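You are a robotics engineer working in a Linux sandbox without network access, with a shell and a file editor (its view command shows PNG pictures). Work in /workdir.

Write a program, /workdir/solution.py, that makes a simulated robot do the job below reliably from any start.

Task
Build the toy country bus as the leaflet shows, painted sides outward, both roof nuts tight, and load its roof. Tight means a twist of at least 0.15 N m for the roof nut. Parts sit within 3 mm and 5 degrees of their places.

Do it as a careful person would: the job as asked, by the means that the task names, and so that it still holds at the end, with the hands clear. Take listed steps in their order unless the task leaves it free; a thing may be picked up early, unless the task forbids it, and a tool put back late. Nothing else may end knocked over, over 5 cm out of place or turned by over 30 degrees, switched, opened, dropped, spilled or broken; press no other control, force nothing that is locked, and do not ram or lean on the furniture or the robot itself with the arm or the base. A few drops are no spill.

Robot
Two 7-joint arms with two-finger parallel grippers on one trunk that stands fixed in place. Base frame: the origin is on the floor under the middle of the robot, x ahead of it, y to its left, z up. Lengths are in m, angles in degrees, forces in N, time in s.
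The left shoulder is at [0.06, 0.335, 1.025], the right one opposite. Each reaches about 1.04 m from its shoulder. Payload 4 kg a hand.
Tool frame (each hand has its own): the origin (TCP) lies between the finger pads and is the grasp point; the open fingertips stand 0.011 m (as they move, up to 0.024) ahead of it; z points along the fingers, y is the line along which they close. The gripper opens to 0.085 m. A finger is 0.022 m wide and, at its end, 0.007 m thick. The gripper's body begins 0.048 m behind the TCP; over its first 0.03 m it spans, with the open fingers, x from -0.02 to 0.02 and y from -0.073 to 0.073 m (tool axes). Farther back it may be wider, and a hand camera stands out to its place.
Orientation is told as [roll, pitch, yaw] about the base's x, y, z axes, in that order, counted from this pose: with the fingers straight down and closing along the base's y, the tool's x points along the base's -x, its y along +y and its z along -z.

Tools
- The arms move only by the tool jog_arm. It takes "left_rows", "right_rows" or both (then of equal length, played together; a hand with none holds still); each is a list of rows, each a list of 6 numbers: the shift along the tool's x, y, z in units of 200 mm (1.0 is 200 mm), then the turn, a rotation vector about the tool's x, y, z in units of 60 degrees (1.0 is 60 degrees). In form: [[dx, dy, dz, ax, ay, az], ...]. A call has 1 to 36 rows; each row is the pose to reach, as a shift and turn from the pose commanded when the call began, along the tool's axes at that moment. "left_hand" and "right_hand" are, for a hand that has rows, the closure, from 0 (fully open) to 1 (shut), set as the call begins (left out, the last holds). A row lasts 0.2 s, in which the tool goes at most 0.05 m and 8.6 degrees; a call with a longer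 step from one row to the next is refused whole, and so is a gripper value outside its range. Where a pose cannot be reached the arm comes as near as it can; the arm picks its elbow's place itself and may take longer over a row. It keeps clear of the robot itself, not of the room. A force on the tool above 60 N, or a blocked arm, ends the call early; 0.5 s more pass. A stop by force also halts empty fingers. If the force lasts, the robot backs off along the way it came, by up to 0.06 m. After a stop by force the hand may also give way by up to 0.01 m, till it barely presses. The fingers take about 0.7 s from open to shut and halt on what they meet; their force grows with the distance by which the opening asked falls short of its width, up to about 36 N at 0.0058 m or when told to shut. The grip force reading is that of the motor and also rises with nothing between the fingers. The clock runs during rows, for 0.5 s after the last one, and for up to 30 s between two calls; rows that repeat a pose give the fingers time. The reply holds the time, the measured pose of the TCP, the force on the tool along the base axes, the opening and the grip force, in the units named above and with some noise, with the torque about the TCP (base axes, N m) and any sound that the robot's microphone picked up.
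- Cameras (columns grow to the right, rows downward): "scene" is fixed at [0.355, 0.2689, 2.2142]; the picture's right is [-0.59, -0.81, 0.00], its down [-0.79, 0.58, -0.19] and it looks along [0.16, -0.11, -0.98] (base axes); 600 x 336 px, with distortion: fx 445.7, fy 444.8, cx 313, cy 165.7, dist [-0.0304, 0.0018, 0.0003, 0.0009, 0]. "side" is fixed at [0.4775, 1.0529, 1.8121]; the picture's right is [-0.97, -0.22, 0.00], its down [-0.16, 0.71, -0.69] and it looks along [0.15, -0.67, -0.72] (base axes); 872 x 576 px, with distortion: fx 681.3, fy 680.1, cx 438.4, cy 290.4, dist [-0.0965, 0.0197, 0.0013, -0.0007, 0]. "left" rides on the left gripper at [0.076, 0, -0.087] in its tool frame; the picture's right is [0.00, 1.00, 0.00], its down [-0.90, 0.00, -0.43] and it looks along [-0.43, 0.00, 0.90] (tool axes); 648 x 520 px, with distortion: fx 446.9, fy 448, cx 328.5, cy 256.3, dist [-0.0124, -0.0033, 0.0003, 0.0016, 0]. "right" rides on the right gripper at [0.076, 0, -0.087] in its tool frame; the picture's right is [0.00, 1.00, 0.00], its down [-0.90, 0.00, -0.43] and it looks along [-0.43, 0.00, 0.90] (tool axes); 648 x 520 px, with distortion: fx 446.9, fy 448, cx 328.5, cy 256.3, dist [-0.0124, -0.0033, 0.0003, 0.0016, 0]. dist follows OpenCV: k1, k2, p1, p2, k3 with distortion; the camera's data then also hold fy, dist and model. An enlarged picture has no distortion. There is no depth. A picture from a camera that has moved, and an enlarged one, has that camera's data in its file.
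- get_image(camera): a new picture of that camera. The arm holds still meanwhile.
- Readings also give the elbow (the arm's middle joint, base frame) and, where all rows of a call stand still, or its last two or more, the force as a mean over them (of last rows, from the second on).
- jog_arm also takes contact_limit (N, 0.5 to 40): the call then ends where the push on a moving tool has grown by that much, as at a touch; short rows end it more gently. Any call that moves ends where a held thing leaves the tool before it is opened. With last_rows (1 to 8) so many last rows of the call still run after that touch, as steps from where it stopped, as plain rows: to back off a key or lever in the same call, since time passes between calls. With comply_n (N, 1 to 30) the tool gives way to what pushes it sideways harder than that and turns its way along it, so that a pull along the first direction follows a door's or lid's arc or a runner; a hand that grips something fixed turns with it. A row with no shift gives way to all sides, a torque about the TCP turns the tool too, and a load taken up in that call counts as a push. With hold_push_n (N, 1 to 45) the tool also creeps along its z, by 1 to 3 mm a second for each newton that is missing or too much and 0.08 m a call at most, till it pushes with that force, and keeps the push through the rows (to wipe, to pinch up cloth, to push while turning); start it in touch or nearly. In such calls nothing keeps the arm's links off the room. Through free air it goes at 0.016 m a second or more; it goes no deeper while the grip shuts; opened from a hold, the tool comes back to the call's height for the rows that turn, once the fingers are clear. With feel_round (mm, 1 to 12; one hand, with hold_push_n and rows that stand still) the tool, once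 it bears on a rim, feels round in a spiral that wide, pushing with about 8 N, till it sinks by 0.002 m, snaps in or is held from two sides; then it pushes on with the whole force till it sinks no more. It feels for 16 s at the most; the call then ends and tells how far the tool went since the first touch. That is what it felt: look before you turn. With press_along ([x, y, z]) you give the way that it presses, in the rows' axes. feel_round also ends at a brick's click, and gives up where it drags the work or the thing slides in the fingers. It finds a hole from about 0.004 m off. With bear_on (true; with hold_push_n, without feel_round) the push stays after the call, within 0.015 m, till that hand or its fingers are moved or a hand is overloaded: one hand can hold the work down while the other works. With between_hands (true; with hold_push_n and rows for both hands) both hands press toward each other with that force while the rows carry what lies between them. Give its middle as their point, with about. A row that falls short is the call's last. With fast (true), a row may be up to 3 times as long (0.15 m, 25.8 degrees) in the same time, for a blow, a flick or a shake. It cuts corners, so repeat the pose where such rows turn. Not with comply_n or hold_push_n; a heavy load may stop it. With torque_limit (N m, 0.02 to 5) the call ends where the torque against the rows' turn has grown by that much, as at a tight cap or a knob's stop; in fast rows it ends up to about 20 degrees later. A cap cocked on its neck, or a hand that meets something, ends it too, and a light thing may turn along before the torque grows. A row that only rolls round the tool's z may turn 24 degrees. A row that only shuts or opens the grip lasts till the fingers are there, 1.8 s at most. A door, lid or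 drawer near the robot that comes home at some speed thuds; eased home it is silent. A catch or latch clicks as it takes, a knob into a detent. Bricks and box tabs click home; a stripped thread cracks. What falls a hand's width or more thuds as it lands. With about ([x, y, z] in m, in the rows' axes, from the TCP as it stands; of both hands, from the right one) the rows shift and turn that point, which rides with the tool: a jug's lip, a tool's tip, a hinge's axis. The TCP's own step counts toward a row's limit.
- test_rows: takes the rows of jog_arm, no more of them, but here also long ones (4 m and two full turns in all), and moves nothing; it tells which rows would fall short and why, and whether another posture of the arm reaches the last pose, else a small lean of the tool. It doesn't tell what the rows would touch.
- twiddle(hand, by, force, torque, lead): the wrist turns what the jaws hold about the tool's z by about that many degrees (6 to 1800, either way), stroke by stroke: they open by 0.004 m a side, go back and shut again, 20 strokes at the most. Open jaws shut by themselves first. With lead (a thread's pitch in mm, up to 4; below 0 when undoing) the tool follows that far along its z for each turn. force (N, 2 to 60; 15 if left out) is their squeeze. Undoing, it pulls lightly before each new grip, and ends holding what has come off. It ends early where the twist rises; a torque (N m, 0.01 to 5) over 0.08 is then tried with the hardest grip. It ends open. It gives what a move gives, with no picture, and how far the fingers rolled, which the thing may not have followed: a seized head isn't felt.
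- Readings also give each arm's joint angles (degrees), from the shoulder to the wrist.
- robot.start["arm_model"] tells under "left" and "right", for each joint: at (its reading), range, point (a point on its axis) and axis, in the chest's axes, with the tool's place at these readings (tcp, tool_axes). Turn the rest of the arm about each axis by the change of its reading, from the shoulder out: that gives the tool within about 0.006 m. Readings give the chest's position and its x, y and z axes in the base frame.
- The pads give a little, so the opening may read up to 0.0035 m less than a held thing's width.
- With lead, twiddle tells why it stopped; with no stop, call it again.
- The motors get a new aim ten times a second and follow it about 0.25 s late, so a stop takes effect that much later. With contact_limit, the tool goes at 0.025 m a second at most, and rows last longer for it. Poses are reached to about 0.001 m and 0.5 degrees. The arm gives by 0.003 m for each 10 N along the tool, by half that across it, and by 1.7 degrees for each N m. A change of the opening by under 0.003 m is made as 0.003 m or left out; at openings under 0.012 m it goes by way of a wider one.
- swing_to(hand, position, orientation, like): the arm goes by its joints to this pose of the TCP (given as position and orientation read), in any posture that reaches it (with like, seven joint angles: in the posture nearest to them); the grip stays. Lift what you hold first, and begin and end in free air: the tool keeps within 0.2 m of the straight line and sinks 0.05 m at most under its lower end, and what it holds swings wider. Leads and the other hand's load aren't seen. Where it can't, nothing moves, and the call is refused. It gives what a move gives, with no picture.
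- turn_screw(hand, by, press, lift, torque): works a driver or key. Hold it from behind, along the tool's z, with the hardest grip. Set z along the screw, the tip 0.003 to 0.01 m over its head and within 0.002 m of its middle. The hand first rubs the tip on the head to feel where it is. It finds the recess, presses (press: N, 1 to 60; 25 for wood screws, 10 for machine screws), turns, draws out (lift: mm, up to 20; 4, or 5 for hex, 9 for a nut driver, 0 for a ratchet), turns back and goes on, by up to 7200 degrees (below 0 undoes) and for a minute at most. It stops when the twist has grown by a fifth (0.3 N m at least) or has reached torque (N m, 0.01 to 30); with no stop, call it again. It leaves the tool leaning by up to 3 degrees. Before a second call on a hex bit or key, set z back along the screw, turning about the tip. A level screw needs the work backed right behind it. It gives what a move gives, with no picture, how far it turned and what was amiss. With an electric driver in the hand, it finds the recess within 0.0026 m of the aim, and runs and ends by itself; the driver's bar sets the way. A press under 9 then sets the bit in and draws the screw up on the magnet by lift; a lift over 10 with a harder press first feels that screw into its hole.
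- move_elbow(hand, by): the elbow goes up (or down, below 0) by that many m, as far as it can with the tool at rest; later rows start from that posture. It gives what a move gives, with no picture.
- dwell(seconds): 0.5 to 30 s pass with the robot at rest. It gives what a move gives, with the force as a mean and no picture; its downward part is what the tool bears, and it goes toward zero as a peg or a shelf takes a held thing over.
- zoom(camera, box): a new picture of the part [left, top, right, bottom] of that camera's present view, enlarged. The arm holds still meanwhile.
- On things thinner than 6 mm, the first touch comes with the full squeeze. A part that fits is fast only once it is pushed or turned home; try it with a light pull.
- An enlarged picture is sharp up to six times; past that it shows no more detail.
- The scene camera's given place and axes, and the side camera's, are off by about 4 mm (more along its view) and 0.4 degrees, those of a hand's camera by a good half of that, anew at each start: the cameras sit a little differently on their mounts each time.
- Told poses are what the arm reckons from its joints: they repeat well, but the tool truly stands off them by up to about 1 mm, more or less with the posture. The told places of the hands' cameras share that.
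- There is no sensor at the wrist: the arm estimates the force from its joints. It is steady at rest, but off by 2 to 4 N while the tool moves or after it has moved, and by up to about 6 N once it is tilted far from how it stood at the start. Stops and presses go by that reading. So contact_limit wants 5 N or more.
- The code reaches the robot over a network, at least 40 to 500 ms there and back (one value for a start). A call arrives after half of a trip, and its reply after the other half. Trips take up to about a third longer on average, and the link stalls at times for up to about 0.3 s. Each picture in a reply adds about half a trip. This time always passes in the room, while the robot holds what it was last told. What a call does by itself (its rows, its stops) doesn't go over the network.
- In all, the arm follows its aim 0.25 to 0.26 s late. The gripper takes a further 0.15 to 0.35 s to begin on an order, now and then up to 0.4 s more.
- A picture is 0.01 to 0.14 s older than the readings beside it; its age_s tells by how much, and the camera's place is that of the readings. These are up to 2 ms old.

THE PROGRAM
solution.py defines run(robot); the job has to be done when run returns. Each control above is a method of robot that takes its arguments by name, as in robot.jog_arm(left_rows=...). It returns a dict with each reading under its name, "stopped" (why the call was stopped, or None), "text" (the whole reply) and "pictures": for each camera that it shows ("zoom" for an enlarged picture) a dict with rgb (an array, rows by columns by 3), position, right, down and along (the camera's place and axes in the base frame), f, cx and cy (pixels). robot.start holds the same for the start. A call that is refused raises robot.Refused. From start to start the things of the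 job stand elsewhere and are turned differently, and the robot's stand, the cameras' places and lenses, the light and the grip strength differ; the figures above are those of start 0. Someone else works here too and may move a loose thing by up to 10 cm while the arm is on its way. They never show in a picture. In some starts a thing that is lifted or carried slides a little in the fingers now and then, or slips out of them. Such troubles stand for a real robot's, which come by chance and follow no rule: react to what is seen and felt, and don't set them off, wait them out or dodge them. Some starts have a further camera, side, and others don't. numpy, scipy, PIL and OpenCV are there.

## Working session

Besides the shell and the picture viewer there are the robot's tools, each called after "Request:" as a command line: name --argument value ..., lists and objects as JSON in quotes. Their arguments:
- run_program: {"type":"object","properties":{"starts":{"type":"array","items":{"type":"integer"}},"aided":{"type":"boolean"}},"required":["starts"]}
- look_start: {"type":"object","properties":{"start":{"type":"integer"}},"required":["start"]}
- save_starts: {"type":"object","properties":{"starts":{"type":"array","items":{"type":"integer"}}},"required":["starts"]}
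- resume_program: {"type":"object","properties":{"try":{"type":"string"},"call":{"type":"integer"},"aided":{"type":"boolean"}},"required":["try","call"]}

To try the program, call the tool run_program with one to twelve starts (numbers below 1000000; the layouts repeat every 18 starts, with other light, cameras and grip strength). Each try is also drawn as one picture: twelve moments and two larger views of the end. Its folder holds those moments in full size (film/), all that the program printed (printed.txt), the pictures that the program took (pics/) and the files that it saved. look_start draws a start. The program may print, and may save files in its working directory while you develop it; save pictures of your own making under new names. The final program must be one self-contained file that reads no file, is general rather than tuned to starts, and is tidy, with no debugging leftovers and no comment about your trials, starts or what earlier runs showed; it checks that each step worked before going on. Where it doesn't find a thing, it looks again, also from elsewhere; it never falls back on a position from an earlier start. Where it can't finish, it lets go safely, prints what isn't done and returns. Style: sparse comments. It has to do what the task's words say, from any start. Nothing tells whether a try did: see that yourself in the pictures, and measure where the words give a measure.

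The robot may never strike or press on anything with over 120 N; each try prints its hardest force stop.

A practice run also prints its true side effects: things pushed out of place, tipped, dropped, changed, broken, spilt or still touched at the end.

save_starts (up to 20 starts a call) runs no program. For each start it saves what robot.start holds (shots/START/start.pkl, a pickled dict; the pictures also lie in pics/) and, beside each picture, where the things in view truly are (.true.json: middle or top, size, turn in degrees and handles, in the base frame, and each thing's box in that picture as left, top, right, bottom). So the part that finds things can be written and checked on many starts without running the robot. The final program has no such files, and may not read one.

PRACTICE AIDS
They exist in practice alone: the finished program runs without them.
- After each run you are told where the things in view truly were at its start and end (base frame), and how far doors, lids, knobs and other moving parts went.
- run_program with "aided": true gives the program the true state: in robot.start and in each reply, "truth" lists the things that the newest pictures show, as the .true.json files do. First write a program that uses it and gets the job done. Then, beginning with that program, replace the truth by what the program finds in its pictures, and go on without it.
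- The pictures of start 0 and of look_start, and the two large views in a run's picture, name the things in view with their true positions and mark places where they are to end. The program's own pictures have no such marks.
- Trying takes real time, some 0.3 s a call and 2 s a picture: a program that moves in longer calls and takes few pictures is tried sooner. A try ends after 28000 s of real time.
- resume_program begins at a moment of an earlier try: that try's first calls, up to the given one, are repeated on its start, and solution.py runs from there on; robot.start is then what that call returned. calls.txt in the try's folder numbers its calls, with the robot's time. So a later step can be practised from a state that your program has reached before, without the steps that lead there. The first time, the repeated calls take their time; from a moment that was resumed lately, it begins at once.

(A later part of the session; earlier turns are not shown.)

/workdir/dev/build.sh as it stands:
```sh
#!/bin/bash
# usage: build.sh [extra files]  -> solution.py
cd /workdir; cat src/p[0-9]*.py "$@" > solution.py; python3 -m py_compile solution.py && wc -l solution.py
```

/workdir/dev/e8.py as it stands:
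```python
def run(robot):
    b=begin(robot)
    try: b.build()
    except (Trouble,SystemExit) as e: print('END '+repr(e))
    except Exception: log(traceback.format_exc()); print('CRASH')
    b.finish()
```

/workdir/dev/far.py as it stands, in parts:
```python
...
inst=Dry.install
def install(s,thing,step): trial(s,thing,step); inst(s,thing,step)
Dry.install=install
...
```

```bash
cd /workdir/runs/040_start508; grep -v has_moved log.txt | head -60 | cut -c1-220; grep PRINT log.txt
```

```text
== #412 t0 cpu1 roof
 #412 t0 take roof m-4.2 left w6 o26 at (-0.3 -52.6 33.5) yaw 257>180 lean (-4.5 -19.5) ease 36 83 from (903.7 405.3) to (676.6 452.2) up (0.00 0.34 0.94)>(0.00 0.00 1.00) lean2 (0.0 -0.0)
   #414 fit roof q0.94 (-0.2 -0.2 0.6)(0.0 -0.1 -0.1) e485
   #418 gripped 6.9 (-0.2 0.0 1.1)(0.0 -0.1 0.0)
   #422 fit roof held q0.88 (-0.0 0.1 0.5)(0.7 0.1 0.1) e200
   #424 jog_arm | stopped in row 4 (left hand): TOUCH [[-1.0, -0.5, -1.2]]
   #427 fit roof q0.89 (0.3 0.6 0.8)(-0.0 -0.0 -0.1) e307
   #430 fit chassis q0.91 (-0.9 -1.8 0.2)(0.0 -0.0 -0.1) e865
 #430 t713 take roof m3.7 left w6 o18 at (-0.3 -52.6 36.5) yaw 180>270 lean (-0.0 -0.0) ease 81 28 from (677.6 452.5) to (620.8 -36.0)
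   #433 fit roof q0.92 (0.2 -0.0 0.3)(-0.0 -0.1 -0.1) e343
   #437 gripped 6.9 (-0.1 0.0 -0.5)(0.0 0.1 0.0)
   #441 fit roof held q0.91 (-0.4 -0.5 -0.4)(0.2 0.4 0.1) e227
     misfit line_up (26.3 1.5)
   #444 fit roof held q0.87 (-0.2 -0.6 -0.3)(-0.1 1.1 0.0) e200
     misfit line_up (19.4 0.6)
   #446 fit roof held q0.89 (-0.2 -0.6 -0.4)(-0.1 1.2 0.0) e200
     misfit lower_home (2.9 0.7)
   #449 fit chassis q0.86 (0.2 -0.1 -0.0)(0.0 0.0 0.0) e28
   #449 fit roof q0.90 (-0.7 -0.2 1.6)(0.0 -0.3 0.1) e339
     misfit see_home (2.0 0.9)
   #452 fit chassis q0.92 (-0.6 -0.1 0.1)(0.0 -0.0 0.1) e792
   #452 fit roof q0.94 (-0.1 -0.1 0.9)(-0.2 0.1 -0.0) e616
     misfit see_home (1.2 0.2)
== #452 t746 cpu11 nut
 #452 t746 take nut m1.7 right w25 o37 at (0.0 0.0 26.5) yaw 174>330 lean (0.0 0.0) ease 32 8 from (750.4 -310.7) to (620.0 58.7)
   #456 fit nut q0.95 (-1.1 0.1 0.6)(0.0 0.0 0.0) e29
   #460 gripped 25.2 (-0.4 0.0 0.6)(0.0 0.0 0.0)
   #464 fit nut held q0.99 (0.0 0.0 0.5)(-0.1 -0.1 -0.0) e23
   #464 fit roof q0.88 (0.5 1.1 1.9)(0.1 -0.0 -0.4) e225
     misfit line_up (16.7 1.0)
   #467 fit nut held q0.99 (-0.0 0.0 0.6)(-0.1 -0.1 0.0) e23
   #467 fit roof q0.88 (-0.2 0.1 0.7)(0.0 -0.0 0.0) e218
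     misfit line_up (10.8 0.4)
   #469 twiddle | fingers rolled: 990.0 / strokes: 6 [[-0.5, 0.7, 0.6]]
   #470 fit roof q0.93 (0.7 -0.3 -0.2)(-0.0 -0.0 -0.2) e189
   #472 twiddle | fingers rolled: 730.0 / strokes: 5 [[0.3, 0.3, 0.8]]
   #473 fit roof q0.93 (-0.2 0.7 0.0)(-0.0 -0.0 0.1) e174
   #475 twiddle | fingers rolled: 439.0 / strokes: 5 / stopped: the twist at the wrist rose to the torque asked for [[0.2, 0.8, 0.0]]
   #476 fit roof q0.90 (-0.3 0.3 -0.2)(-0.0 -0.0 0.5) e179
   #478 twiddle | fingers rolled: 2.0 / strokes: 2 / stopped: the twist at the wrist rose to the torque asked for [[-0.8, 0.6, -0.1]]
   #479 fit roof q0.91 (0.1 0.3 0.0)(-0.0 -0.0 0.0) e176
   #481 fit roof q0.92 (0.1 0.0 -0.1)(-0.0 -0.0 0.1) e237
   #481 fit nut q0.92 (0.1 -0.3 0.3)(0.0 0.1 -0.0) e29
     misfit see_home (0.3 0.3)
   #483 fit roof q0.95 (0.7 -0.8 0.1)(0.0 0.0 0.0) e411
   #483 fit nut q0.97 (0.8 -0.3 0.6)(0.0 -0.0 -0.0) e29
     misfit see_home (0.6 0.8)
== #483 t973 cpu13 nut
 #483 t973 take nut m-0.1 right w25 o37 at (-2.5 0.0 29.5) yaw 184>60 lean (1.5 -19.9) ease 15 34 from (877.6 -308.1) to (664.5 -387.8)
   #486 fit nut q0.87 (-2.7 1.1 0.5)(-0.0 0.0 -0.0) e21
     #488 J right [1, 73, 1, 31, -2, 56, 4] elbow [0.46, -0.33, 1.15] [0.87, -0.31, 0.78] [0, 20, -176]
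     #489 J right [1, 73, 1, 32, -2, 55, 4] elbow [0.46, -0.33, 1.15] [0.87, -0.31, 0.77] [0, 20, -176]
     #490 J right [1, 73, 1, 32, -2, 55, 4] elbow [0.46, -0.33, 1.15] [0.87, -0.31, 0.77] [0, 20, -176]
   #490 gripped 25.2 (0.8 0.0 0.3)(0.0 0.1 0.0)
   #494 fit nut held q0.93 (0.3 0.5 1.2)(0.1 -0.0 -0.0) e21
   #496 jog_arm | stopped in row 4 (right hand): TOUCH [[0.9, 1.5, 1.7]]
   #499 fit nut q0.90 (0.0 -0.1 0.4)(0.0 -0.0 0.0) e21
 #499 t1001 take nut m2.3 right w25 o37 at (0.0 0.0 26.5) yaw 300>120 lean (0.0 -0.0) ease 31 95 from (664.5 -388.1) to (620.5 -146.9)
   #504 fit nut q0.86 (-0.4 -1.5 0.6)(-0.0 -0.0 0.0) e29
   #508 gripped 26.1 (0.1 0.0 -0.5)(0.0 0.0 0.0)
PRINT The bus is built and loaded.
```

View /workdir/runs/040_start508/film.png

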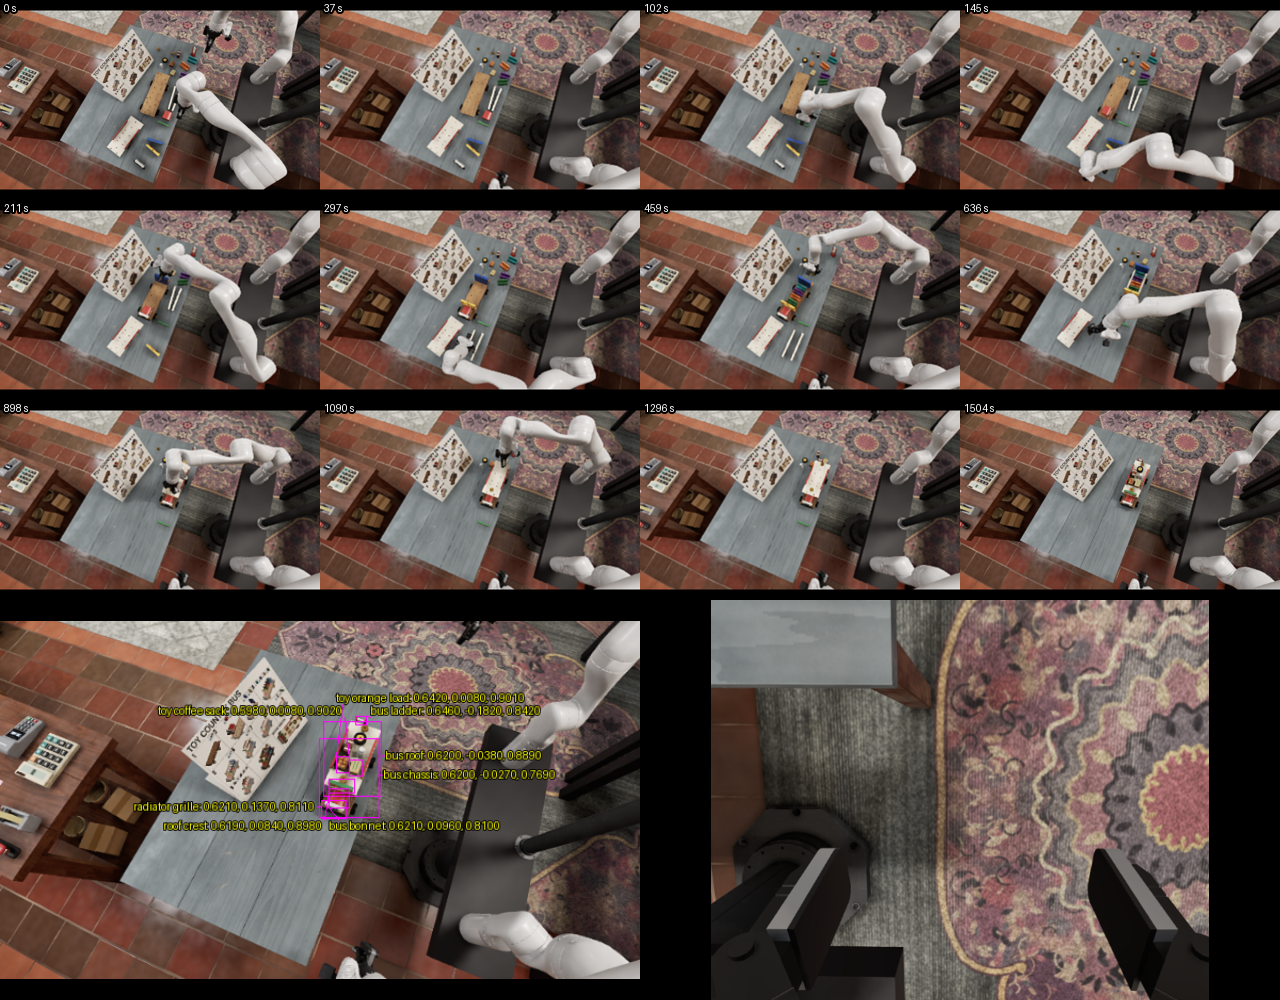

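```bash
cd /workdir/dev; export OMP_NUM_THREADS=1 OPENBLAS_NUM_THREADS=1
sed -i 's/def install(s,thing,step): trial(s,thing,step); inst(s,thing,step)/def install(s,thing,step):\n    if thing.kind!="nut":\n        for _ in range(3 if thing.kind=="roof" else 1): trial(s,thing,step)\n    inst(s,thing,step)/' far.py
(timeout 570 python3 far.py 4 8 10 12 14 16 > /tmp/a.txt 2>&1 & timeout 570 python3 far.py 7 1 11 13 15 17 > /tmp/b.txt 2>&1; wait); cat /tmp/a.txt /tmp/b.txt | grep -v direct | cut -c1-600; cat /tmp/a.txt /tmp/b.txt | grep -c direct
```

```text
layout 4 22
  roof (852 367) yaw -91 far 795 staged -2.8 5s
  roof (869 486) yaw -87 far 826 staged -3.4 5s
  roof (886 370) yaw -116 far 830 staged -4.0 5s
  roof (887 396) yaw -121 far 832 staged -4.1 5s
  roof (890 376) yaw -77 far 833 staged -3.6 5s
  roof (864 367) yaw -108 far 808 staged -3.4 5s
layout 8 22
  roof (879 449) yaw -79 far 826 staged -3.4 4s
  roof (863 482) yaw -78 far 816 staged -3.4 4s
  roof (877 368) yaw -108 far 818 staged -3.4 4s
  roof (873 351) yaw -84 far 813 staged -3.4 4s
  roof (883 381) yaw -113 far 824 staged -3.7 4s
  roof (873 367) yaw -114 far 813 staged -3.4 4s
layout 10 22
layout 12 17
  roof (833 474) yaw -84 far 785 staged -2.8 7s
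  roof (845 425) yaw -94 far 789 staged -2.8 5s
layout 14 17
layout 16 17
  roof (841 346) yaw -88 far 782 staged -2.8 7s
layout 7 22
  roof (859 426) yaw -73 far 807 staged -3.3 4s
layout 1 22
layout 11 17
layout 13 22
  roof (919 447) yaw -72 far 865 staged -4.2 4s
  roof (890 375) yaw -84 far 830 staged -3.4 4s
  roof (886 382) yaw -83 far 827 staged -3.4 4s
layout 15 17
  roof (867 458) yaw -87 far 816 staged -3.4 4s
  roof (860 402) yaw -84 far 802 staged -3.0 4s
  roof (873 483) yaw -107 far 826 staged -3.9 5s
  roof (865 453) yaw -110 far 813 staged -3.4 4s
  roof (871 403) yaw -104 far 813 staged -3.4 4s
layout 17 22
131
```

```bash
cd /workdir; cat src/p1_shapes.py src/p3_fit.py
```

```text
# ---------------------------------------------------------------- shapes (given in mm)

class Solid:
    """A convex piece. A decal is a flat patch of paint that faces one way."""

    def __init__(self, points, paint=None, bevel=0.0, decal=None):
        self.points = points = np.array(points, float) * MM
        self.paint, self.bevel, self.decal = paint, bevel * MM, decal
        self.hull = hull = ConvexHull(points)
        self.planes, face = np.unique(hull.equations.round(6) + 0.0, axis=0, return_inverse=True)
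        self.edges = [(*points[np.delete(corners, k)], self.planes[face[i], :3], self.planes[face[j], :3])
                      for i, corners in enumerate(hull.simplices)
                      for k, j in enumerate(hull.neighbors[i]) if face[i] < face[j]]
        self.middle = (points.min(0) + points.max(0)) / 2
        self.radius = np.linalg.norm(points - self.middle, axis=1).max()

    def holds(self, points):
        return (points @ self.planes[:, :3].T + self.planes[:, 3]).max(-1) < 0

    def moved(self, T):
        return Solid(apply(T, self.points) / MM, self.paint, self.bevel / MM,
                     None if self.decal is None else T[:3, :3] @ self.decal)

    def scatter(self, spacing):
        """Points strewn over the surface, with their normals."""
        chance = np.random.default_rng(1)
        corners = self.points[self.hull.simplices]
        area = np.linalg.norm(np.cross(corners[:, 1] - corners[:, 0], corners[:, 2] - corners[:, 0]), axis=1) / 2
        face = np.searchsorted(area.cumsum(), np.arange(0.5 * spacing ** 2, area.sum(), spacing ** 2))
        shares = chance.dirichlet((1, 1, 1), len(face))
        return np.einsum('ij,ijk->ik', shares, corners[face]), self.hull.equations[face, :3]

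    def sample(self, spacing):
        """Points along the edges and, more thinly, on the faces."""
        edges = [np.linspace(a, b, int(np.linalg.norm(b - a) / spacing) + 2)[1:-1] for a, b, _, _ in self.edges]
        return np.vstack([self.points, self.scatter(2 * spacing)[0], *edges])


def box(x, y, z, paint=None, bevel=0.0, decal=None):
    x, y, z = [(-s, s) if np.isscalar(s) else s for s in (x, y, z)]
    return Solid(list(itertools.product(x, y, z)), paint, bevel, decal)


def lathe(centre, profile, paint=None, axis=2, sides=16, decal=None):
    """A body turned about an axis, from (place along the axis, radius) pairs."""
    angles = (np.arange(sides) + 0.5) * 2 * np.pi / sides
    rings = [np.insert(np.c_[np.cos(angles), np.sin(angles)] * r + centre, axis, h, axis=1) for h, r in profile]
    return Solid(np.vstack(rings), paint, decal=decal)


def disc(centre, z, radius, paint):
    return lathe(centre, [(z, radius), (z + 0.05, radius)], paint, sides=20, decal=(0, 0, 1))


def peg(x, y, z):
    return lathe((x, y), [(z, 3), (z + 7.5, 3), (z + 9, 1.6)], 'peg', sides=12)


def stud(z):
    return lathe((0, 0), [(z, 2.95), (z + 15, 2.95), (z + 16, 2.0)], 'brass', sides=12)


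class Shape:
    """Solids in a part's own frame: x to the bus's rear, z up, origin between its holes.

    mark is the paint that tells the part's front from its back."""

    def __init__(self, solids, spacing=2.5, mark=None, is_round=False):
        self.solids, self.mark, self.is_round = solids, mark, is_round
        self.body = [s for s in solids if s.decal is None]
        self.points = np.vstack([s.points for s in self.body])
        self.middle = (self.points.min(0) + self.points.max(0)) / 2
        self.radius = np.linalg.norm(self.points - self.middle, axis=1).max()
        rows = []
        for owner, solid in enumerate(self.body + [s for s in solids if s.decal is not None]):
            for a, b, n1, n2 in solid.edges:
                a, b = np.array([a, b]) + np.outer((1, -1), unit(b - a)) * 0.7 * solid.bevel
                length = np.linalg.norm(b - a)
                if solid.decal is not None:
                    if max(n1 @ solid.decal, n2 @ solid.decal) < 0.99:
                        continue
                    n1 = n2 = np.array(solid.decal, float)
                count = max(1, int(length / (spacing * MM)) - 1)
                inset = solid.bevel * (n1 + n2) / (1 + n1 @ n2)
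                smooth = solid.decal is None and n1 @ n2 > 0.85
                for k in range(count):
                    rows.append(np.r_[a + (b - a) * (k + 1) / (count + 1) - inset, unit(b - a), n1, n2,
                                      solid.bevel, smooth, min(1.0, length / (spacing * MM)), owner])
        self.edge = np.array(rows)

    def skin(self):
        """Points on the outer surface, their normals and their paints."""
        spacing = np.sqrt(ConvexHull(self.points).area / 900)
        points, normals, paints = [], [], []
        for solid in filter(lambda s: s.paint, self.solids):
            p, n = solid.scatter(spacing)
            bare = ~np.any([other.holds(p + 0.025 * MM * n) for other in self.solids], axis=0)
            points, normals, paints = points + [p[bare]], normals + [n[bare]], paints + [solid.paint] * bare.sum()
        return np.vstack(points), np.vstack(normals), np.array(paints)

    def cloud(self):
        return np.vstack([solid.sample(5 * MM) for solid in self.body])

    def centre(self):
        """The centre of mass."""
        return np.average([s.points.mean(0) for s in self.body], 0, [s.hull.volume for s in self.body])

    def rests(self):
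        """The poses in which the shape lies still over the origin, the upright one first."""
        planes = np.unique(ConvexHull(self.points).equations.round(4) + 0.0, axis=0)
        found = []
        for plane in planes[np.argsort(planes[:, 2])]:
            up = -unit(plane[:3])
            T = frame(axes=Rotation.align_vectors([UP], [up])[0].as_matrix())
            points = apply(T, self.points - self.centre)
            foot = points[points[:, 2] < points[:, 2].min() + 0.1 * MM]
            margin = -ConvexHull(foot[:, :2], qhull_options='QJ').equations[:, 2].max()
            if margin > max(1.5 * MM, -0.04 * foot[0, 2]) and not (self.is_round and abs(up[1]) > 0.01):
                found.append(frame((*-apply(T, self.middle)[:2], -apply(T, self.points)[:, 2].min())) @ T)
        return found

    def rest_like(self, T):
        return max(self.rests, key=lambda rest: rest[2, :3] @ T[2, :3])

    def unrolled(self, T):
        """A round shape that doesn't stand is rolled about its axis until its y lies level."""
        if self.is_round and abs(T[2, 2]) < 0.995:
            return T @ turn('z', np.degrees(np.arctan2(T[2, 1], T[2, 0])))
        return T

    def laid(self, T, level):
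        """The pose nearest to T in which the shape rests on that level."""
        rest = self.rest_like(T)
        tip = Rotation.align_vectors([UP], [T[:3, :3] @ rest[2, :3]])[0].as_matrix()
        T = frame(apply(T, self.middle), tip @ T[:3, :3]) @ frame(-self.middle)
        return raised(T, level + rest[2, 3] - T[2, 3])

    def misfit(self, T, goal):
        """How far the foot stands above its place at the most, and how far beside it."""
        if self.is_round:
            T = T @ turn('z', yaw_of(inv(T) @ goal))
        foot = 0.8 * self.points[self.points[:, 2] < self.points[:, 2].min() + MM]
        off = apply(T, foot) - apply(goal, foot)
        return off[:, 2].max(), np.linalg.norm(off[:, :2], axis=1).max()

    def offset(self, T, U):
        """How far the shape's points lie apart in two poses at the most."""
        if self.is_round:
            T = T @ turn('z', yaw_of(inv(T) @ U))
        return np.linalg.norm(apply(T, self.points) - apply(U, self.points), axis=1).max()

    def holds(self, points):
        return np.any([solid.holds(points) for solid in self.body], axis=0)

    def outline(self, eye):
        """Points, directions and weights of the edges that face an eye given in this frame."""
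        centre, along, n1, n2 = np.split(self.edge[:, :12], 4, axis=1)
        bevel, smooth, weight, owner = self.edge[:, 12:].T
        ray = unit(eye - centre)
        face1, face2 = (ray * n1).sum(1), (ray * n2).sum(1)
        rim = (face1 > 0) != (face2 > 0)
        crease = (face1 > 0) & (face2 > 0) & (smooth == 0)
        outward = unit(np.cross(along, ray))
        outward *= np.sign((outward * (n1 + n2)).sum(1))[:, None]
        points = centre + bevel[:, None] * np.where(rim[:, None], outward, unit(n1 + n2))
        keep = (rim | crease) & (np.abs((along * ray).sum(1)) < 0.97)
        keep[keep] = ~hidden(self.body, points[keep], eye, -0.15 * MM, owner[keep])
        facing = np.where(smooth, 1.0, np.minimum(np.maximum(face1, face2) / 0.25, 1.0))
        return points[keep], along[keep], (weight * facing * np.exp(-(crease * bevel) / MM))[keep]


def hidden(solids, points, eye, margin, owner=-1):
    """Which points have one of the solids between them and the eye."""
    ray = eye - points
    reach = unit(ray)
    blocked = np.zeros(len(points), bool)
    for k, solid in enumerate(solids):
        offset = solid.middle - points
        miss = (offset ** 2).sum(1) - np.maximum((offset * reach).sum(1), 0) ** 2
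        near = np.flatnonzero((miss < (solid.radius + 2 * abs(margin)) ** 2) & ~blocked & (owner != k))
        if len(near):
            room = margin - solid.planes[:, 3] - points[near] @ solid.planes[:, :3].T
            rate = ray[near] @ solid.planes[:, :3].T
            t = room / np.where(np.abs(rate) < 1e-12, 1e-12, rate)
            enter = np.where(rate <= -1e-12, t, 0).max(1)
            leave = np.where(rate > -1e-12, t, 1).min(1)
            blocked[near] = enter < leave
    return blocked


# ---------------------------------------------------------------- pictures and edge fitting

Fit = collections.namedtuple('Fit', 'pose quality extent')


class View:
    """A picture, freed of distortion, with its camera's pose and the things that may block it."""

    def __init__(self, picture, mount=np.eye(4)):
        self.rgb = picture['rgb']
        self.K = np.array([[picture['f'], 0, picture['cx']],
                           [0, picture.get('fy', picture['f']), picture['cy']], [0, 0, 1.0]])
        if 'dist' in picture:
            self.rgb = cv2.undistort(self.rgb, self.K, np.array(picture['dist'], float))
        axes = Rotation.from_matrix(np.c_[picture['right'], picture['down'], picture['along']])
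        self.told = frame(picture['position'], axes.as_matrix())
        self.pose = self.told @ mount
        self.size = np.array(self.rgb.shape[1::-1])
        self.tone = self.rgb.astype(np.float32) + 40
        self.blockers = []

    @property
    def eye(self):
        return self.pose[:3, 3]

    def project(self, points):
        local = apply(inv(self.pose), points)
        return (local / np.maximum(local[..., 2:], 1e-3)) @ self.K[:2].T

    def cast(self, pixel, z):
        """Where a pixel's ray meets the level z."""
        ray = self.pose[:3, :3] @ np.linalg.solve(self.K, np.r_[pixel, 1])
        return self.eye + ray * (z - self.eye[2]) / min(ray[2], -1e-3)

    def sees(self, points, others=()):
        pixels = self.project(points)
        seen = ((pixels > 6) & (pixels < self.size - 7)).all(1)
        for shape, T in [*self.blockers, *others]:
            back = inv(T)
            seen[seen] = ~hidden(shape.body, apply(back, points[seen]), apply(back, self.eye), 0.0)
        return seen


class Profiles:
    """Edge strength across a shape's outline in one view, and how the outline moves with the pose."""

    def __init__(self, view, shape, T, basis, sigma, others):
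        points, along, weight = shape.outline(apply(inv(T), view.eye))
        points, along = apply(T, points), along @ T[:3, :3].T
        seen = view.sees(points, others)
        points, along, self.weight = points[seen], along[seen], weight[seen]
        self.points, self.count = points, len(points)
        if not self.count:
            return
        pixels = view.project(points)
        tangent = unit(view.project(points + 1e-4 * along) - pixels)
        normal = tangent @ np.array([[0, 1.0], [-1.0, 0]])
        shift = np.stack([((view.project(points + 1e-5 * axis) - pixels) * normal).sum(1) / 1e-5
                          for axis in basis[:3, :3].T], 1)
        self.J = np.c_[shift, np.cross(apply(inv(basis), points), shift)]
        self.doubt = np.median(np.linalg.norm(self.J * sigma, axis=1))
        self.step = max(0.5, self.doubt / 6)
        self.offsets = np.arange(-30, 31) * self.step
        tone = cv2.GaussianBlur(view.tone, (0, 0), max(0.7, self.step))
        lines = 0
        for slide in (-1.5, 0, 1.5):
            grid = (pixels + slide * tangent)[:, None] + self.offsets[None, :, None] * normal[:, None]
            lines = lines + cv2.remap(tone, grid.astype(np.float32), None, cv2.INTER_LINEAR,
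                                      borderMode=cv2.BORDER_REPLICATE) / 3
        rise = np.gradient(lines, axis=1) / min(self.step, 1.0)
        slope, contrast = np.linalg.norm(rise, axis=2), np.linalg.norm(rise / lines, axis=2)
        strength = contrast ** 2 / (contrast ** 2 + 0.04 ** 2)
        left, mid, right = slope[:, :-2], slope[:, 1:-1], slope[:, 2:]
        peak = (mid > left) & (mid >= right)
        self.peaks = np.pad(np.where(peak, strength[:, 1:-1], 0), ((0, 0), (1, 1)))
        bend = np.minimum(left - 2 * mid + right, -1e-9)
        self.places = self.offsets + np.pad(np.where(peak, (left - right) / (2 * bend), 0), ((0, 0), (1, 1))) * self.step

    def score(self, steps):
        blurred = cv2.GaussianBlur(self.peaks.astype(np.float32), (13, 1), 1.6)
        index = np.clip(np.rint(steps @ self.J.T / self.step).astype(int) + 30, 0, 60)
        return np.minimum(blurred, 0.25)[np.arange(self.count), index] @ self.weight

    def pull(self, step, width):
        """For each sample, the offset to the edges near it and the trust in that."""
        miss = self.places - (self.J @ step)[:, None]
        share = self.peaks * np.exp(-0.5 * (miss / (width * self.step)) ** 2)
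        total = share.sum(1)
        return (share * miss).sum(1) / np.maximum(total, 1e-9), total / (total + 0.15)


def fit(shape, T, views, sigma, others=(), axes=None):
    """Moves the pose T until the shape's edges lie on those in the views.

    sigma is the doubt in T along and about the axes (the base's if left out).
    Returns the pose, the share of the outline that found an edge, and how much of the outline shows."""
    chance = np.random.default_rng(0)
    basis = frame(apply(T, shape.middle), axes)
    total = np.zeros(6)
    for scale in (1.0, 0.35, 0.1, 0.0):
        now = basis @ twist(total) @ inv(basis) @ T
        centre = basis @ frame(total[:3])
        sets = [Profiles(view, shape, now, centre, sigma * scale, others) for view in views]
        sets = [s for s in sets if s.count > 4]
        if not sets:
            return Fit(T, 0.0, 0.0)
        step = np.zeros(6)
        if max(s.doubt for s in sets) > 0.8:
            steps = chance.normal(size=(2500, 6)) * sigma * scale
            steps[0] = 0
            step = steps[np.argmax(sum(s.score(steps) for s in sets))]
        for width in (3.0, 2.5, 2.0, 1.5, 1.5, 1.5):
            H, g = np.diag(sigma ** -2.0), -(total + step) / sigma ** 2
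            for s in sets:
                miss, trust = s.pull(step, width)
                w = trust * s.weight / (2.5 * s.step) ** 2 / (1 + s.weight.sum() / 30)
                H, g = H + s.J.T @ (s.J * w[:, None]), g + s.J.T @ (w * miss)
            step = step + np.linalg.solve(H, g)
        extent = sum(s.weight.sum() for s in sets)
        quality = sum(s.pull(step, 2.0)[1] @ s.weight for s in sets) / extent / 0.87
        total = np.r_[total[:3] + step[:3], untwist(twist(step) @ twist(total))[3:]]
    return Fit(basis @ twist(total) @ inv(basis) @ T, quality, extent)
```

```bash
cd /workdir; cat src/p5_find.py
```

```text
# ---------------------------------------------------------------- finding things by colour and outline

# Hue, saturation and log brightness, in a picture balanced so that the table top reads TABLE_TONE,
# then the spreads of saturation, hue (as a distance in the colour plane) and brightness.
TABLE_TONE = np.array([0.84, 0.93, 1.0])
PAINTS = dict(
    table=(210, 0.16, -0.05, 0.05, 0.025, 0.3), shadow=(203, 0.13, -0.8, 0.04, 0.025, 0.35),
    red=(2, 0.6, 0.05, 0.13, 0.06, 0.5), orange=(25, 0.53, 0.15, 0.12, 0.06, 0.4),
    yellow=(45, 0.44, 0.1, 0.13, 0.05, 0.45), brass=(41, 0.45, -0.2, 0.11, 0.05, 0.55),
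    wood=(31, 0.33, 0.25, 0.07, 0.04, 0.3), peg=(28, 0.43, -0.35, 0.1, 0.05, 0.55),
    tan=(44, 0.28, -0.05, 0.09, 0.05, 0.5), brown=(13, 0.39, -0.55, 0.1, 0.05, 0.55),
    green=(137, 0.37, -0.3, 0.12, 0.07, 0.55), teal=(186, 0.52, -0.25, 0.13, 0.05, 0.55),
    blue=(223, 0.55, -0.15, 0.11, 0.05, 0.6), purple=(270, 0.41, -0.35, 0.12, 0.06, 0.55),
    cream=(190, 0.035, 0.45, 0.05, 0.03, 0.3), paper=(25, 0.08, 0.35, 0.07, 0.04, 0.3),
    grey=(210, 0.06, 0.35, 0.045, 0.025, 0.3), black=(0, 0.02, -1.7, 0.18, 0.15, 0.5))
LEAFLET_FRINGE = 14


def grown(mask, pixels):
    return cv2.dilate(mask.astype(np.uint8), np.ones((2 * pixels + 1,) * 2, np.uint8)) > 0


def silhouette(view, shape, T, grow=0):
    mask = np.zeros(view.rgb.shape[:2], np.uint8)
    for solid in shape.body:
        pixels = np.clip(view.project(apply(T, solid.points)), -4000, 4000)
        cv2.fillConvexPoly(mask, cv2.convexHull(np.rint(pixels).astype(np.int32)), 1)
    return grown(mask, grow)


def render(view, placed):
    """For each pixel, the distance to the nearest of the placed shapes and its paint there."""
    rays = unit(np.insert(np.indices(view.size).T, 2, 1, -1) @ (view.pose[:3, :3] @ inv(view.K)).T)
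    depth, paints = np.full(rays.shape[:2], np.inf), np.full(rays.shape[:2], '', '<U9')
    for shape, T in placed:
        for solid in shape.solids:
            pixels = np.clip(view.project(apply(T, solid.points)), 0, view.size).astype(int)
            window = tuple(map(slice, pixels.min(0)[::-1], pixels.max(0)[::-1] + 1))
            normals = solid.planes[:, :3] @ T[:3, :3].T
            rate = rays[window] @ normals.T + 1e-12
            reach = (normals @ (T[:3, 3] - view.eye) - solid.planes[:, 3]) / rate
            enter, leave = np.where(rate < 0, reach, 0).max(-1), np.where(rate > 0, reach, np.inf).min(-1)
            hit = enter < np.minimum(leave, depth[window])
            depth[window][hit], paints[window][hit] = enter[hit], solid.paint or 'paper'
    return depth, paints


def table_grid(table, step, inset=10 * MM):
    """Places on the table top, in rows from its near edge."""
    x, y, _ = SHAPES['table'].points.max(0) - inset
    return apply(table, np.stack(np.meshgrid(np.arange(-x, x, step), np.arange(-y, y, step), 0, indexing='ij'), -1)[:, :, 0])


def on_table(table, points, inset=0.0):
    return (np.abs(apply(inv(table), points)[..., :2]) < SHAPES['table'].points.max(0)[:2] - inset).all(-1)


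class Colours:
    """How much each pixel of a view speaks for a paint rather than for the table or anything else."""

    def __init__(self, view, table):
        self.view, self.maps, self.tints = view, {}, dict.fromkeys(PAINTS, (0, 0, 0))
        self.open = np.ones(view.rgb.shape[:2], bool)
        for shape, T in view.blockers:
            self.open &= ~silhouette(view, shape, T, 3)
        self.ground = silhouette(view, SHAPES['table'], table)
        self.depth = np.full(self.open.size, np.inf, np.float32)
        rgb = cv2.GaussianBlur(view.rgb.astype(np.float32), (0, 0), 0.8) + 4
        index, usable = self.index(table_grid(table, 8 * MM))
        usable[50:] &= usable[:50].sum() < 100
        tones = np.log(rgb.reshape(-1, 3)[index[usable]])
        tones = np.c_[tones - tones.mean(1, keepdims=True), tones.mean(1) / 8]
        mode = max(tones[::20], key=lambda tone: (np.linalg.norm(tones - tone, axis=1) < 0.03).sum())
        mode = tones[np.linalg.norm(tones - mode, axis=1) < 0.04].mean(0)
        rgb *= TABLE_TONE / np.exp(mode[:3] + 8 * mode[3])
        value = rgb.max(2)
        self.chroma = (rgb @ np.exp(2j * np.pi * np.arange(3) / 3) / value).astype(np.complex64)
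        self.value = np.log(value)
        self.plain = np.abs(self.chroma - TABLE_TONE @ np.exp(2j * np.pi * np.arange(3) / 3)) < 0.12
        self.rest = np.logaddexp(np.logaddexp(self.density('table') - 0.7, self.density('shadow') - 3), -2.0)

    def offsets(self, paint):
        """How many spreads each pixel lies from a paint in saturation, hue and brightness."""
        hue, saturation, value, *widths = PAINTS[paint]
        off = self.chroma * np.complex64(np.exp(-1j * np.radians(hue))) - saturation
        return [d / w - tint for d, w, tint in zip((off.real, off.imag, self.value - value), widths, self.tints[paint])]

    def density(self, paint, slack=1.0):
        volume = 15.7 * slack ** 3 * np.prod(PAINTS[paint][3:])
        return -0.5 * sum((d / slack) ** 2 for d in self.offsets(paint)) - np.float32(np.log(volume))

    def adapt(self, paint, region):
        """Takes a paint as it shows in a large region that is known to have it."""
        offsets = np.array(self.offsets(paint))[:, region]
        alike = np.exp(-0.3 * (offsets ** 2).sum(0))
        self.tints[paint] = offsets @ alike / (alike.sum() + 1000)

    def expect(self, placed):
        """Takes known things as the background, so that what lies on them still shows."""
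        depth, paints = render(self.view, placed)
        self.depth[:] = depth.ravel()
        self.ground |= np.isfinite(depth)
        self.open &= self.ground
        for paint in set(np.unique(paints)) - {''}:
            region = grown(paints == paint, LEAFLET_FRINGE if paint == 'paper' else 2)
            if paint in PAINTS and paint != 'paper':
                self.adapt(paint, paints == paint)
                density = np.where(region, self.density(paint, 1.3) + 1, -np.inf)
                self.rest, self.plain = np.logaddexp(self.rest, density), self.plain | (density > -1)
            else:
                self.open &= ~region

    def evidence(self, paint, index):
        """From -1 to 1, how much these pixels speak for the paint."""
        if paint not in self.maps:
            if paint.startswith('not '):
                odds = np.minimum(np.hypot(*self.offsets(paint[4:])[:2]) - 2.5, -np.log(np.exp(self.rest) - 0.13) / 2)
            else:
                odds = (self.density(paint) - self.rest) / 2
            self.maps[paint] = np.rint(127 * np.tanh(odds)).ravel().astype(np.int8)
        return self.maps[paint][index] / 127

    def index(self, points):
        """Each point's pixel, and whether that shows anything not yet accounted for."""
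        pixels = np.rint(self.view.project(points)).astype(int)
        inside = ((pixels >= 0) & (pixels < self.view.size)).all(-1)
        index = np.where(inside, pixels[..., 1] * self.view.size[0] + pixels[..., 0], 0)
        ahead = ((points - self.view.eye) ** 2).sum(-1) < (self.depth[index] + 3 * MM) ** 2
        return index, inside & ahead & self.open.ravel()[index]


def colour_score(sights, shape, rotation, places, count=None, only=None):
    """How well the paints agree with the views, for a shape turned so and put at each of the places.

    Returns the summed evidence and its mean."""
    points, normals, paints = shape.skin
    total, weight = np.zeros(len(places)), np.zeros(len(places))
    for sight in sights:
        eye = (sight.view.eye - places.mean(0)) @ rotation
        facing = (unit(eye - points) * normals).sum(1)
        keep = np.flatnonzero((facing > 0.1) & (paints == (only or paints)))
        stride = max(1, len(keep) // count) if count else 1
        keep = keep[::stride] if count else keep[~hidden(shape.body, points[keep], eye, -0.1 * MM)]
        index, usable = sight.index(places[:, None] + points[keep] @ rotation.T)
        share = usable * facing[keep] * stride / np.linalg.norm(eye) / (paints == (only or paints)).sum()
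        for paint in set(paints[keep]):
            columns = paints[keep] == paint
            total += (sight.evidence(paint, index[:, columns]) * share[:, columns]).sum(1)
        weight += share.sum(1)
    return total, total / (weight + 0.2)


def apron_score(sights, shape, T):
    """How far the thing's surroundings look like bare table."""
    total, weight = 0.0, 40.0
    for sight in sights:
        ring = silhouette(sight.view, shape, T, 6) & ~silhouette(sight.view, shape, T, 2) & sight.open & sight.ground
        total, weight = total + sight.plain[ring].sum() * 2 - ring.sum(), weight + ring.sum()
    return total / weight


def mark_score(sights, shape, T):
    """How much better the shape's mark shows as it stands than turned half round."""
    ahead, behind = [colour_score(sights, shape, U[:3, :3], U[None, :3, 3], only=shape.mark)[1][0]
                     for U in (T, T @ turn('z', 180))]
    return ahead - behind


def hole_shade(views, shape, T, hole):
    """The brightness on the upper face where a pair of holes would show, over that beside them."""
    row = np.outer([-8, -1, 1, 8], unit(hole)) * MM + shape.points[:, 2].max() * UP
    shades = []
    for view, side in itertools.product(views, (1, -1)):
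        points = apply(T, row + np.multiply(hole, side * MM))
        if view.sees(points).all():
            u, v = np.rint(view.project(points)).astype(int).T
            tone = view.tone[v, u].mean(1)
            shades.append(tone[1:3].mean() / tone[::3].min())
    return np.median(shades or [1.0])


def suspects(sights, shape, rest, table, count):
    """The places on the table where the shape's chief paint shows most."""
    points, _, paints = shape.skin
    paint = max(sorted(set(paints)), key=list(paints).count)
    step = 4 * MM
    grid, heat = table_grid(table, step), 0
    for height in np.percentile(apply(rest, points[paints == paint])[:, 2], (35, 70, 97)):
        grid[..., 2] = height
        total, weight = 0, 0.5
        for sight in sights:
            index, usable = sight.index(grid)
            usable &= sight.ground.ravel()[index]
            total, weight = total + usable * (sight.evidence(paint, index) + 1) / 2, weight + usable
        heat = heat + (total / weight) ** 2
    width = 0.3 * shape.radius / step
    heat = cv2.GaussianBlur(heat, (0, 0), width) - 0.8 * cv2.GaussianBlur(heat, (0, 0), 3 * width)
    for _ in range(count):
        best = np.unravel_index(heat.argmax(), heat.shape)
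        if heat[best] < 0.01:
            return
        yield grid[best] * (1, 1, 0)
        heat[np.linalg.norm(grid - grid[best], axis=2) < 0.8 * shape.radius] = 0


def sweep(sights, shape, T, step, yaws, count=70):
    """For each turn of the pose about its middle, the level shift at which the colours agree best."""
    offsets = np.array(list(itertools.product(np.arange(-5, 6) * step, np.arange(-5, 6) * step, [0])))
    middle = frame(apply(T, shape.middle))
    tries = []
    for yaw in yaws:
        U = middle @ turn('z', yaw) @ inv(middle) @ T
        sums, means = colour_score(sights, shape, U[:3, :3], offsets + U[:3, 3], count)
        tries.append((sums.max(), means[sums.argmax()], frame(offsets[sums.argmax()]) @ U))
    return sorted(tries, key=lambda t: -t[0])


def rate(sights, shape, found):
    """The merit of a fit, from its edges, its colours and its surroundings."""
    T, edges = found.pose, found.quality * min(1, found.extent / 25)
    return edges + colour_score(sights, shape, T[:3, :3], T[None, :3, 3])[1][0] + 0.5 * apron_score(sights, shape, T)


def judge(sights, shape, T, others):
    """Fits a guessed pose on the table to the edges, and rates it."""
    views, step = [s.view for s in sights], max(3 * MM, shape.radius / 15)
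    doubt = np.r_[step, step, 1 * MM, np.radians([0.2, 0.2, 4])]
    found = fit(shape, fit(shape, T, views, doubt, others).pose, views, doubt / 3, others)
    return rate(sights, shape, found), found.pose


def search(sights, shape, table, others, yaws=range(0, 360, 10)):
    """The likely poses of a shape that stands upright on the table, best first, with their merit."""
    rest = frame((*-shape.middle[:2], table[2, 3] - shape.points[:, 2].min()))
    step = max(2 * MM, shape.radius / 15)
    guesses = []
    for place in suspects(sights, shape, rest, table, 6):
        near = [s for s in sights if s.index(apply(frame(place) @ rest, shape.points))[1].any()]
        tries = sweep(near, shape, frame(place) @ rest, step, [0] if shape.is_round else yaws)
        by_quarter = {round(yaw_of(inv(tries[0][2]) @ T) / 90) % 4: (score, T) for _, score, T in reversed(tries)}
        for score, T in by_quarter.values():
            for share in (1, 0.5) if score > -0.2 else ():
                _, score, T = sweep(near, shape, T, share * step, np.arange(-2, 3) * 3 * share)[0]
            if on_table(table, apply(T, shape.middle)):
                guesses.append((score, T, near))
    guesses = sorted(guesses, key=lambda g: -g[0])[:6]
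    return sorted((judge(near, shape, T, others) for score, T, near in guesses if score > 0), key=lambda f: -f[0])


def blobs(sights, shape, relief, table):
    """The places, on the table or on top of things, where the shape's paints show in several views."""
    paints, step = list(shape.skin[2]), 5 * MM
    grid = table_grid(table, step, 0)[:, :, None] + np.arange(0.5, 40)[:, None] * step * UP
    low = relief.lift(grid[..., None, :]) > -40 * MM
    for paint in (p for p in sorted(set(paints)) if paints.count(p) > 0.15 * len(paints)):
        total, weight = 0, 0.7
        for sight in sights:
            index, usable = sight.index(grid[low])
            total, weight = total + usable * (sight.evidence(paint, index) + 1) / 2, weight + usable
        heat = np.zeros(low.shape, np.float32)
        heat[low] = (total / weight) ** 3
        heat = gaussian_filter(heat, np.array([1, 1, 0.3]) * 0.25 * shape.radius / step)
        floor = 0.2 * heat.max()
        for _ in range(3):
            best = np.unravel_index(heat.argmax(), heat.shape)
            if heat[best] > floor:
                yield grid[best]
            heat[np.linalg.norm(grid - grid[best], axis=-1) < 0.8 * shape.radius] = 0


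def evolve(sights, shape, place, level):
    """Poses near a place in which the shape's colours agree with the views, bred from all its rests."""
    chance = np.random.default_rng(0)
    points, normals, paints = (column[::8] for column in shape.skin)
    points, corners = points - shape.middle, shape.points[ConvexHull(shape.points).vertices] - shape.middle
    turns = np.array([(turn('z', yaw) @ rest)[:3, :3] for rest in shape.rests for yaw in range(0, 360, 20)])
    middles = np.tile(place, (len(turns), 1))
    for scale in 0.72 ** np.arange(10):
        brood = 2400 // len(turns)
        steps = chance.normal(size=(len(turns), brood, 6)) * scale * np.repeat([3 * MM + 0.12 * shape.radius, 0.3], 3)
        steps[..., 3:5] *= chance.choice([0, 1], steps.shape[:2] + (1,))
        steps[:, 0] = 0
        R = Rotation.from_rotvec(steps[..., 3:].reshape(-1, 3)).as_matrix() @ np.repeat(turns, brood, 0)
        t = (middles[:, None] + steps[..., :3]).reshape(-1, 3)
        t[:, 2] = np.maximum(t[:, 2], level - (R[:, 2] @ corners.T).min(1))
        P, N, score = points @ R.swapaxes(1, 2) + t[:, None], normals @ R.swapaxes(1, 2), 0
        for sight in sights:
            index, usable = sight.index(P)
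            share = np.maximum(N @ unit(sight.view.eye - place), 0) * usable
            score += sum((sight.evidence(p, index[:, paints == p]) * share[:, paints == p]).sum(1) for p in set(paints))
        best = score.reshape(-1, brood).argmax(1) + np.arange(len(turns)) * brood
        best = best[np.argsort(-score[best])[:max(8, 2 * len(best) // 3)]]
        turns, middles = R[best], t[best]
    return [(s, frame(m, axes) @ frame(-shape.middle)) for s, m, axes in zip(score[best], middles, turns)]


def judge_freely(sights, shape, T, level, others):
    """Like judge, for a shape that may lie askew. One that nearly rests on the table is laid there."""
    views = [s.view for s in sights]
    found = fit(shape, fit(shape, T, views, spread(3, 8), others).pose, views, spread(1.5, 4), others)
    T = shape.unrolled(found.pose)
    flat = shape.laid(T, level)
    sink = apply(T, shape.points)[:, 2] - apply(flat, shape.points)[:, 2]
    if np.abs(sink).max() < 4 * MM:
        merit, flat = judge(sights, shape, flat, others)
        return merit + 0.1, shape.laid(flat, level)
    height = apply(T, shape.points)[:, 2].min() - level
    return rate(sights, shape, found) - (height < -3 * MM), T


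def search_freely(sights, shape, places, table, others, last):
    """Poses of a shape that may lie any way up near the places, one for each spot, best first, with their merit.

    Where the pictures leave a choice, it is taken to stand upright and to point as it last did."""
    def apart(T, poses):
        return all(np.linalg.norm(apply(T - U, shape.middle)) > shape.radius for U in poses)

    level, distinct, found = table[2, 3], [], []
    guesses = sorted(((score, T) for place in places for score, T in evolve(sights, shape, place, level)
                      if on_table(table, apply(T, shape.middle), 5 * MM)), key=lambda g: -g[0])
    for score, T in guesses:
        unlike = all(np.abs(np.abs(T[:3, :3].T @ U[:3, :3]) - np.eye(3)).max() > 0.25
                     or gap(T, U)[0] > 2.2 * shape.radius for U in distinct)
        if (unlike and len(distinct) < 5 and score > 0.6 * guesses[0][0]) or (score > 0 and apart(T, distinct)):
            distinct.append(T)
    lengths, middle = np.ptp(shape.points, axis=0) ** 4, frame(shape.middle)
    for T in [last] + distinct:
        T = judge_freely(sights, shape, T, level, others)[1]
        for flip in (np.eye(4), *(turn(axis, 180) for axis in 'xyz')):
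            merit, U = judge_freely(sights, shape, T @ middle @ flip @ inv(middle), level, others)
            likeness = 0 if shape.is_round else np.average(np.diag(U[:3, :3].T @ last[:3, :3]), weights=lengths)
            found.append((merit + 0.12 * (U[2, 2] > 0.9) + 0.05 * likeness, U))
    found.sort(key=lambda f: -f[0])
    return [(merit, T) for k, (merit, T) in enumerate(found) if apart(T, (U for _, U in found[:k]))]
```

```bash
cd /workdir; dev/build.sh dev/hook.py dev/e8.py; cat dev/st.py; df -h /workdir | tail -1; du -sh runs
```

```text
2113 solution.py
import re,sys,glob,collections
H=[];Q=collections.defaultdict(list)
for f in sorted(sum([glob.glob(f'/workdir/runs/{r}_start*/log.txt') for r in sys.argv[1:]],[])):
    tag=f.split('start')[1][:-8]; L=open(f).read().split('\n== ')[1:]
    for s in L:
        kind=re.match(r'#\d+ t\d+ cpu\d+ (.*)',s).group(1)
        hs=re.findall(r'misfit lower_home \((\S+) (\S+)\)',s)
        H+=[float(h[0]) for h in hs]
        if len(hs)>1: print(tag,kind,'tries',' '.join(h[0] for h in hs))
        for q,a,b in re.findall(r'q(\S+) [^\n]*\n\s+misfit see_home \((\S+) (\S+)\)',s):
            Q[kind.split()[-1]].append(float(q))
            if max(abs(float(a)),float(b))>2.0: print('   check',tag,kind,q,a,b)
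        for k,q in re.findall(r'fit (.*) held q(\S+)',s): Q['held '+k.split()[-1]].append(float(q))
        if kind=='nut': print(tag,'nut',re.findall(r'rolled: (\S+)',s))
        if kind=='board' and s.count('TOUCH')>3: print(tag,'board touches',s.count('TOUCH'))
print(sorted(collections.Counter(round(h) for h in H).items()))
print({k:sorted(v)[:3] for k,v in Q.items()})
/dev/vda        252G   11G   72G  13% /
8.3G	runs
```

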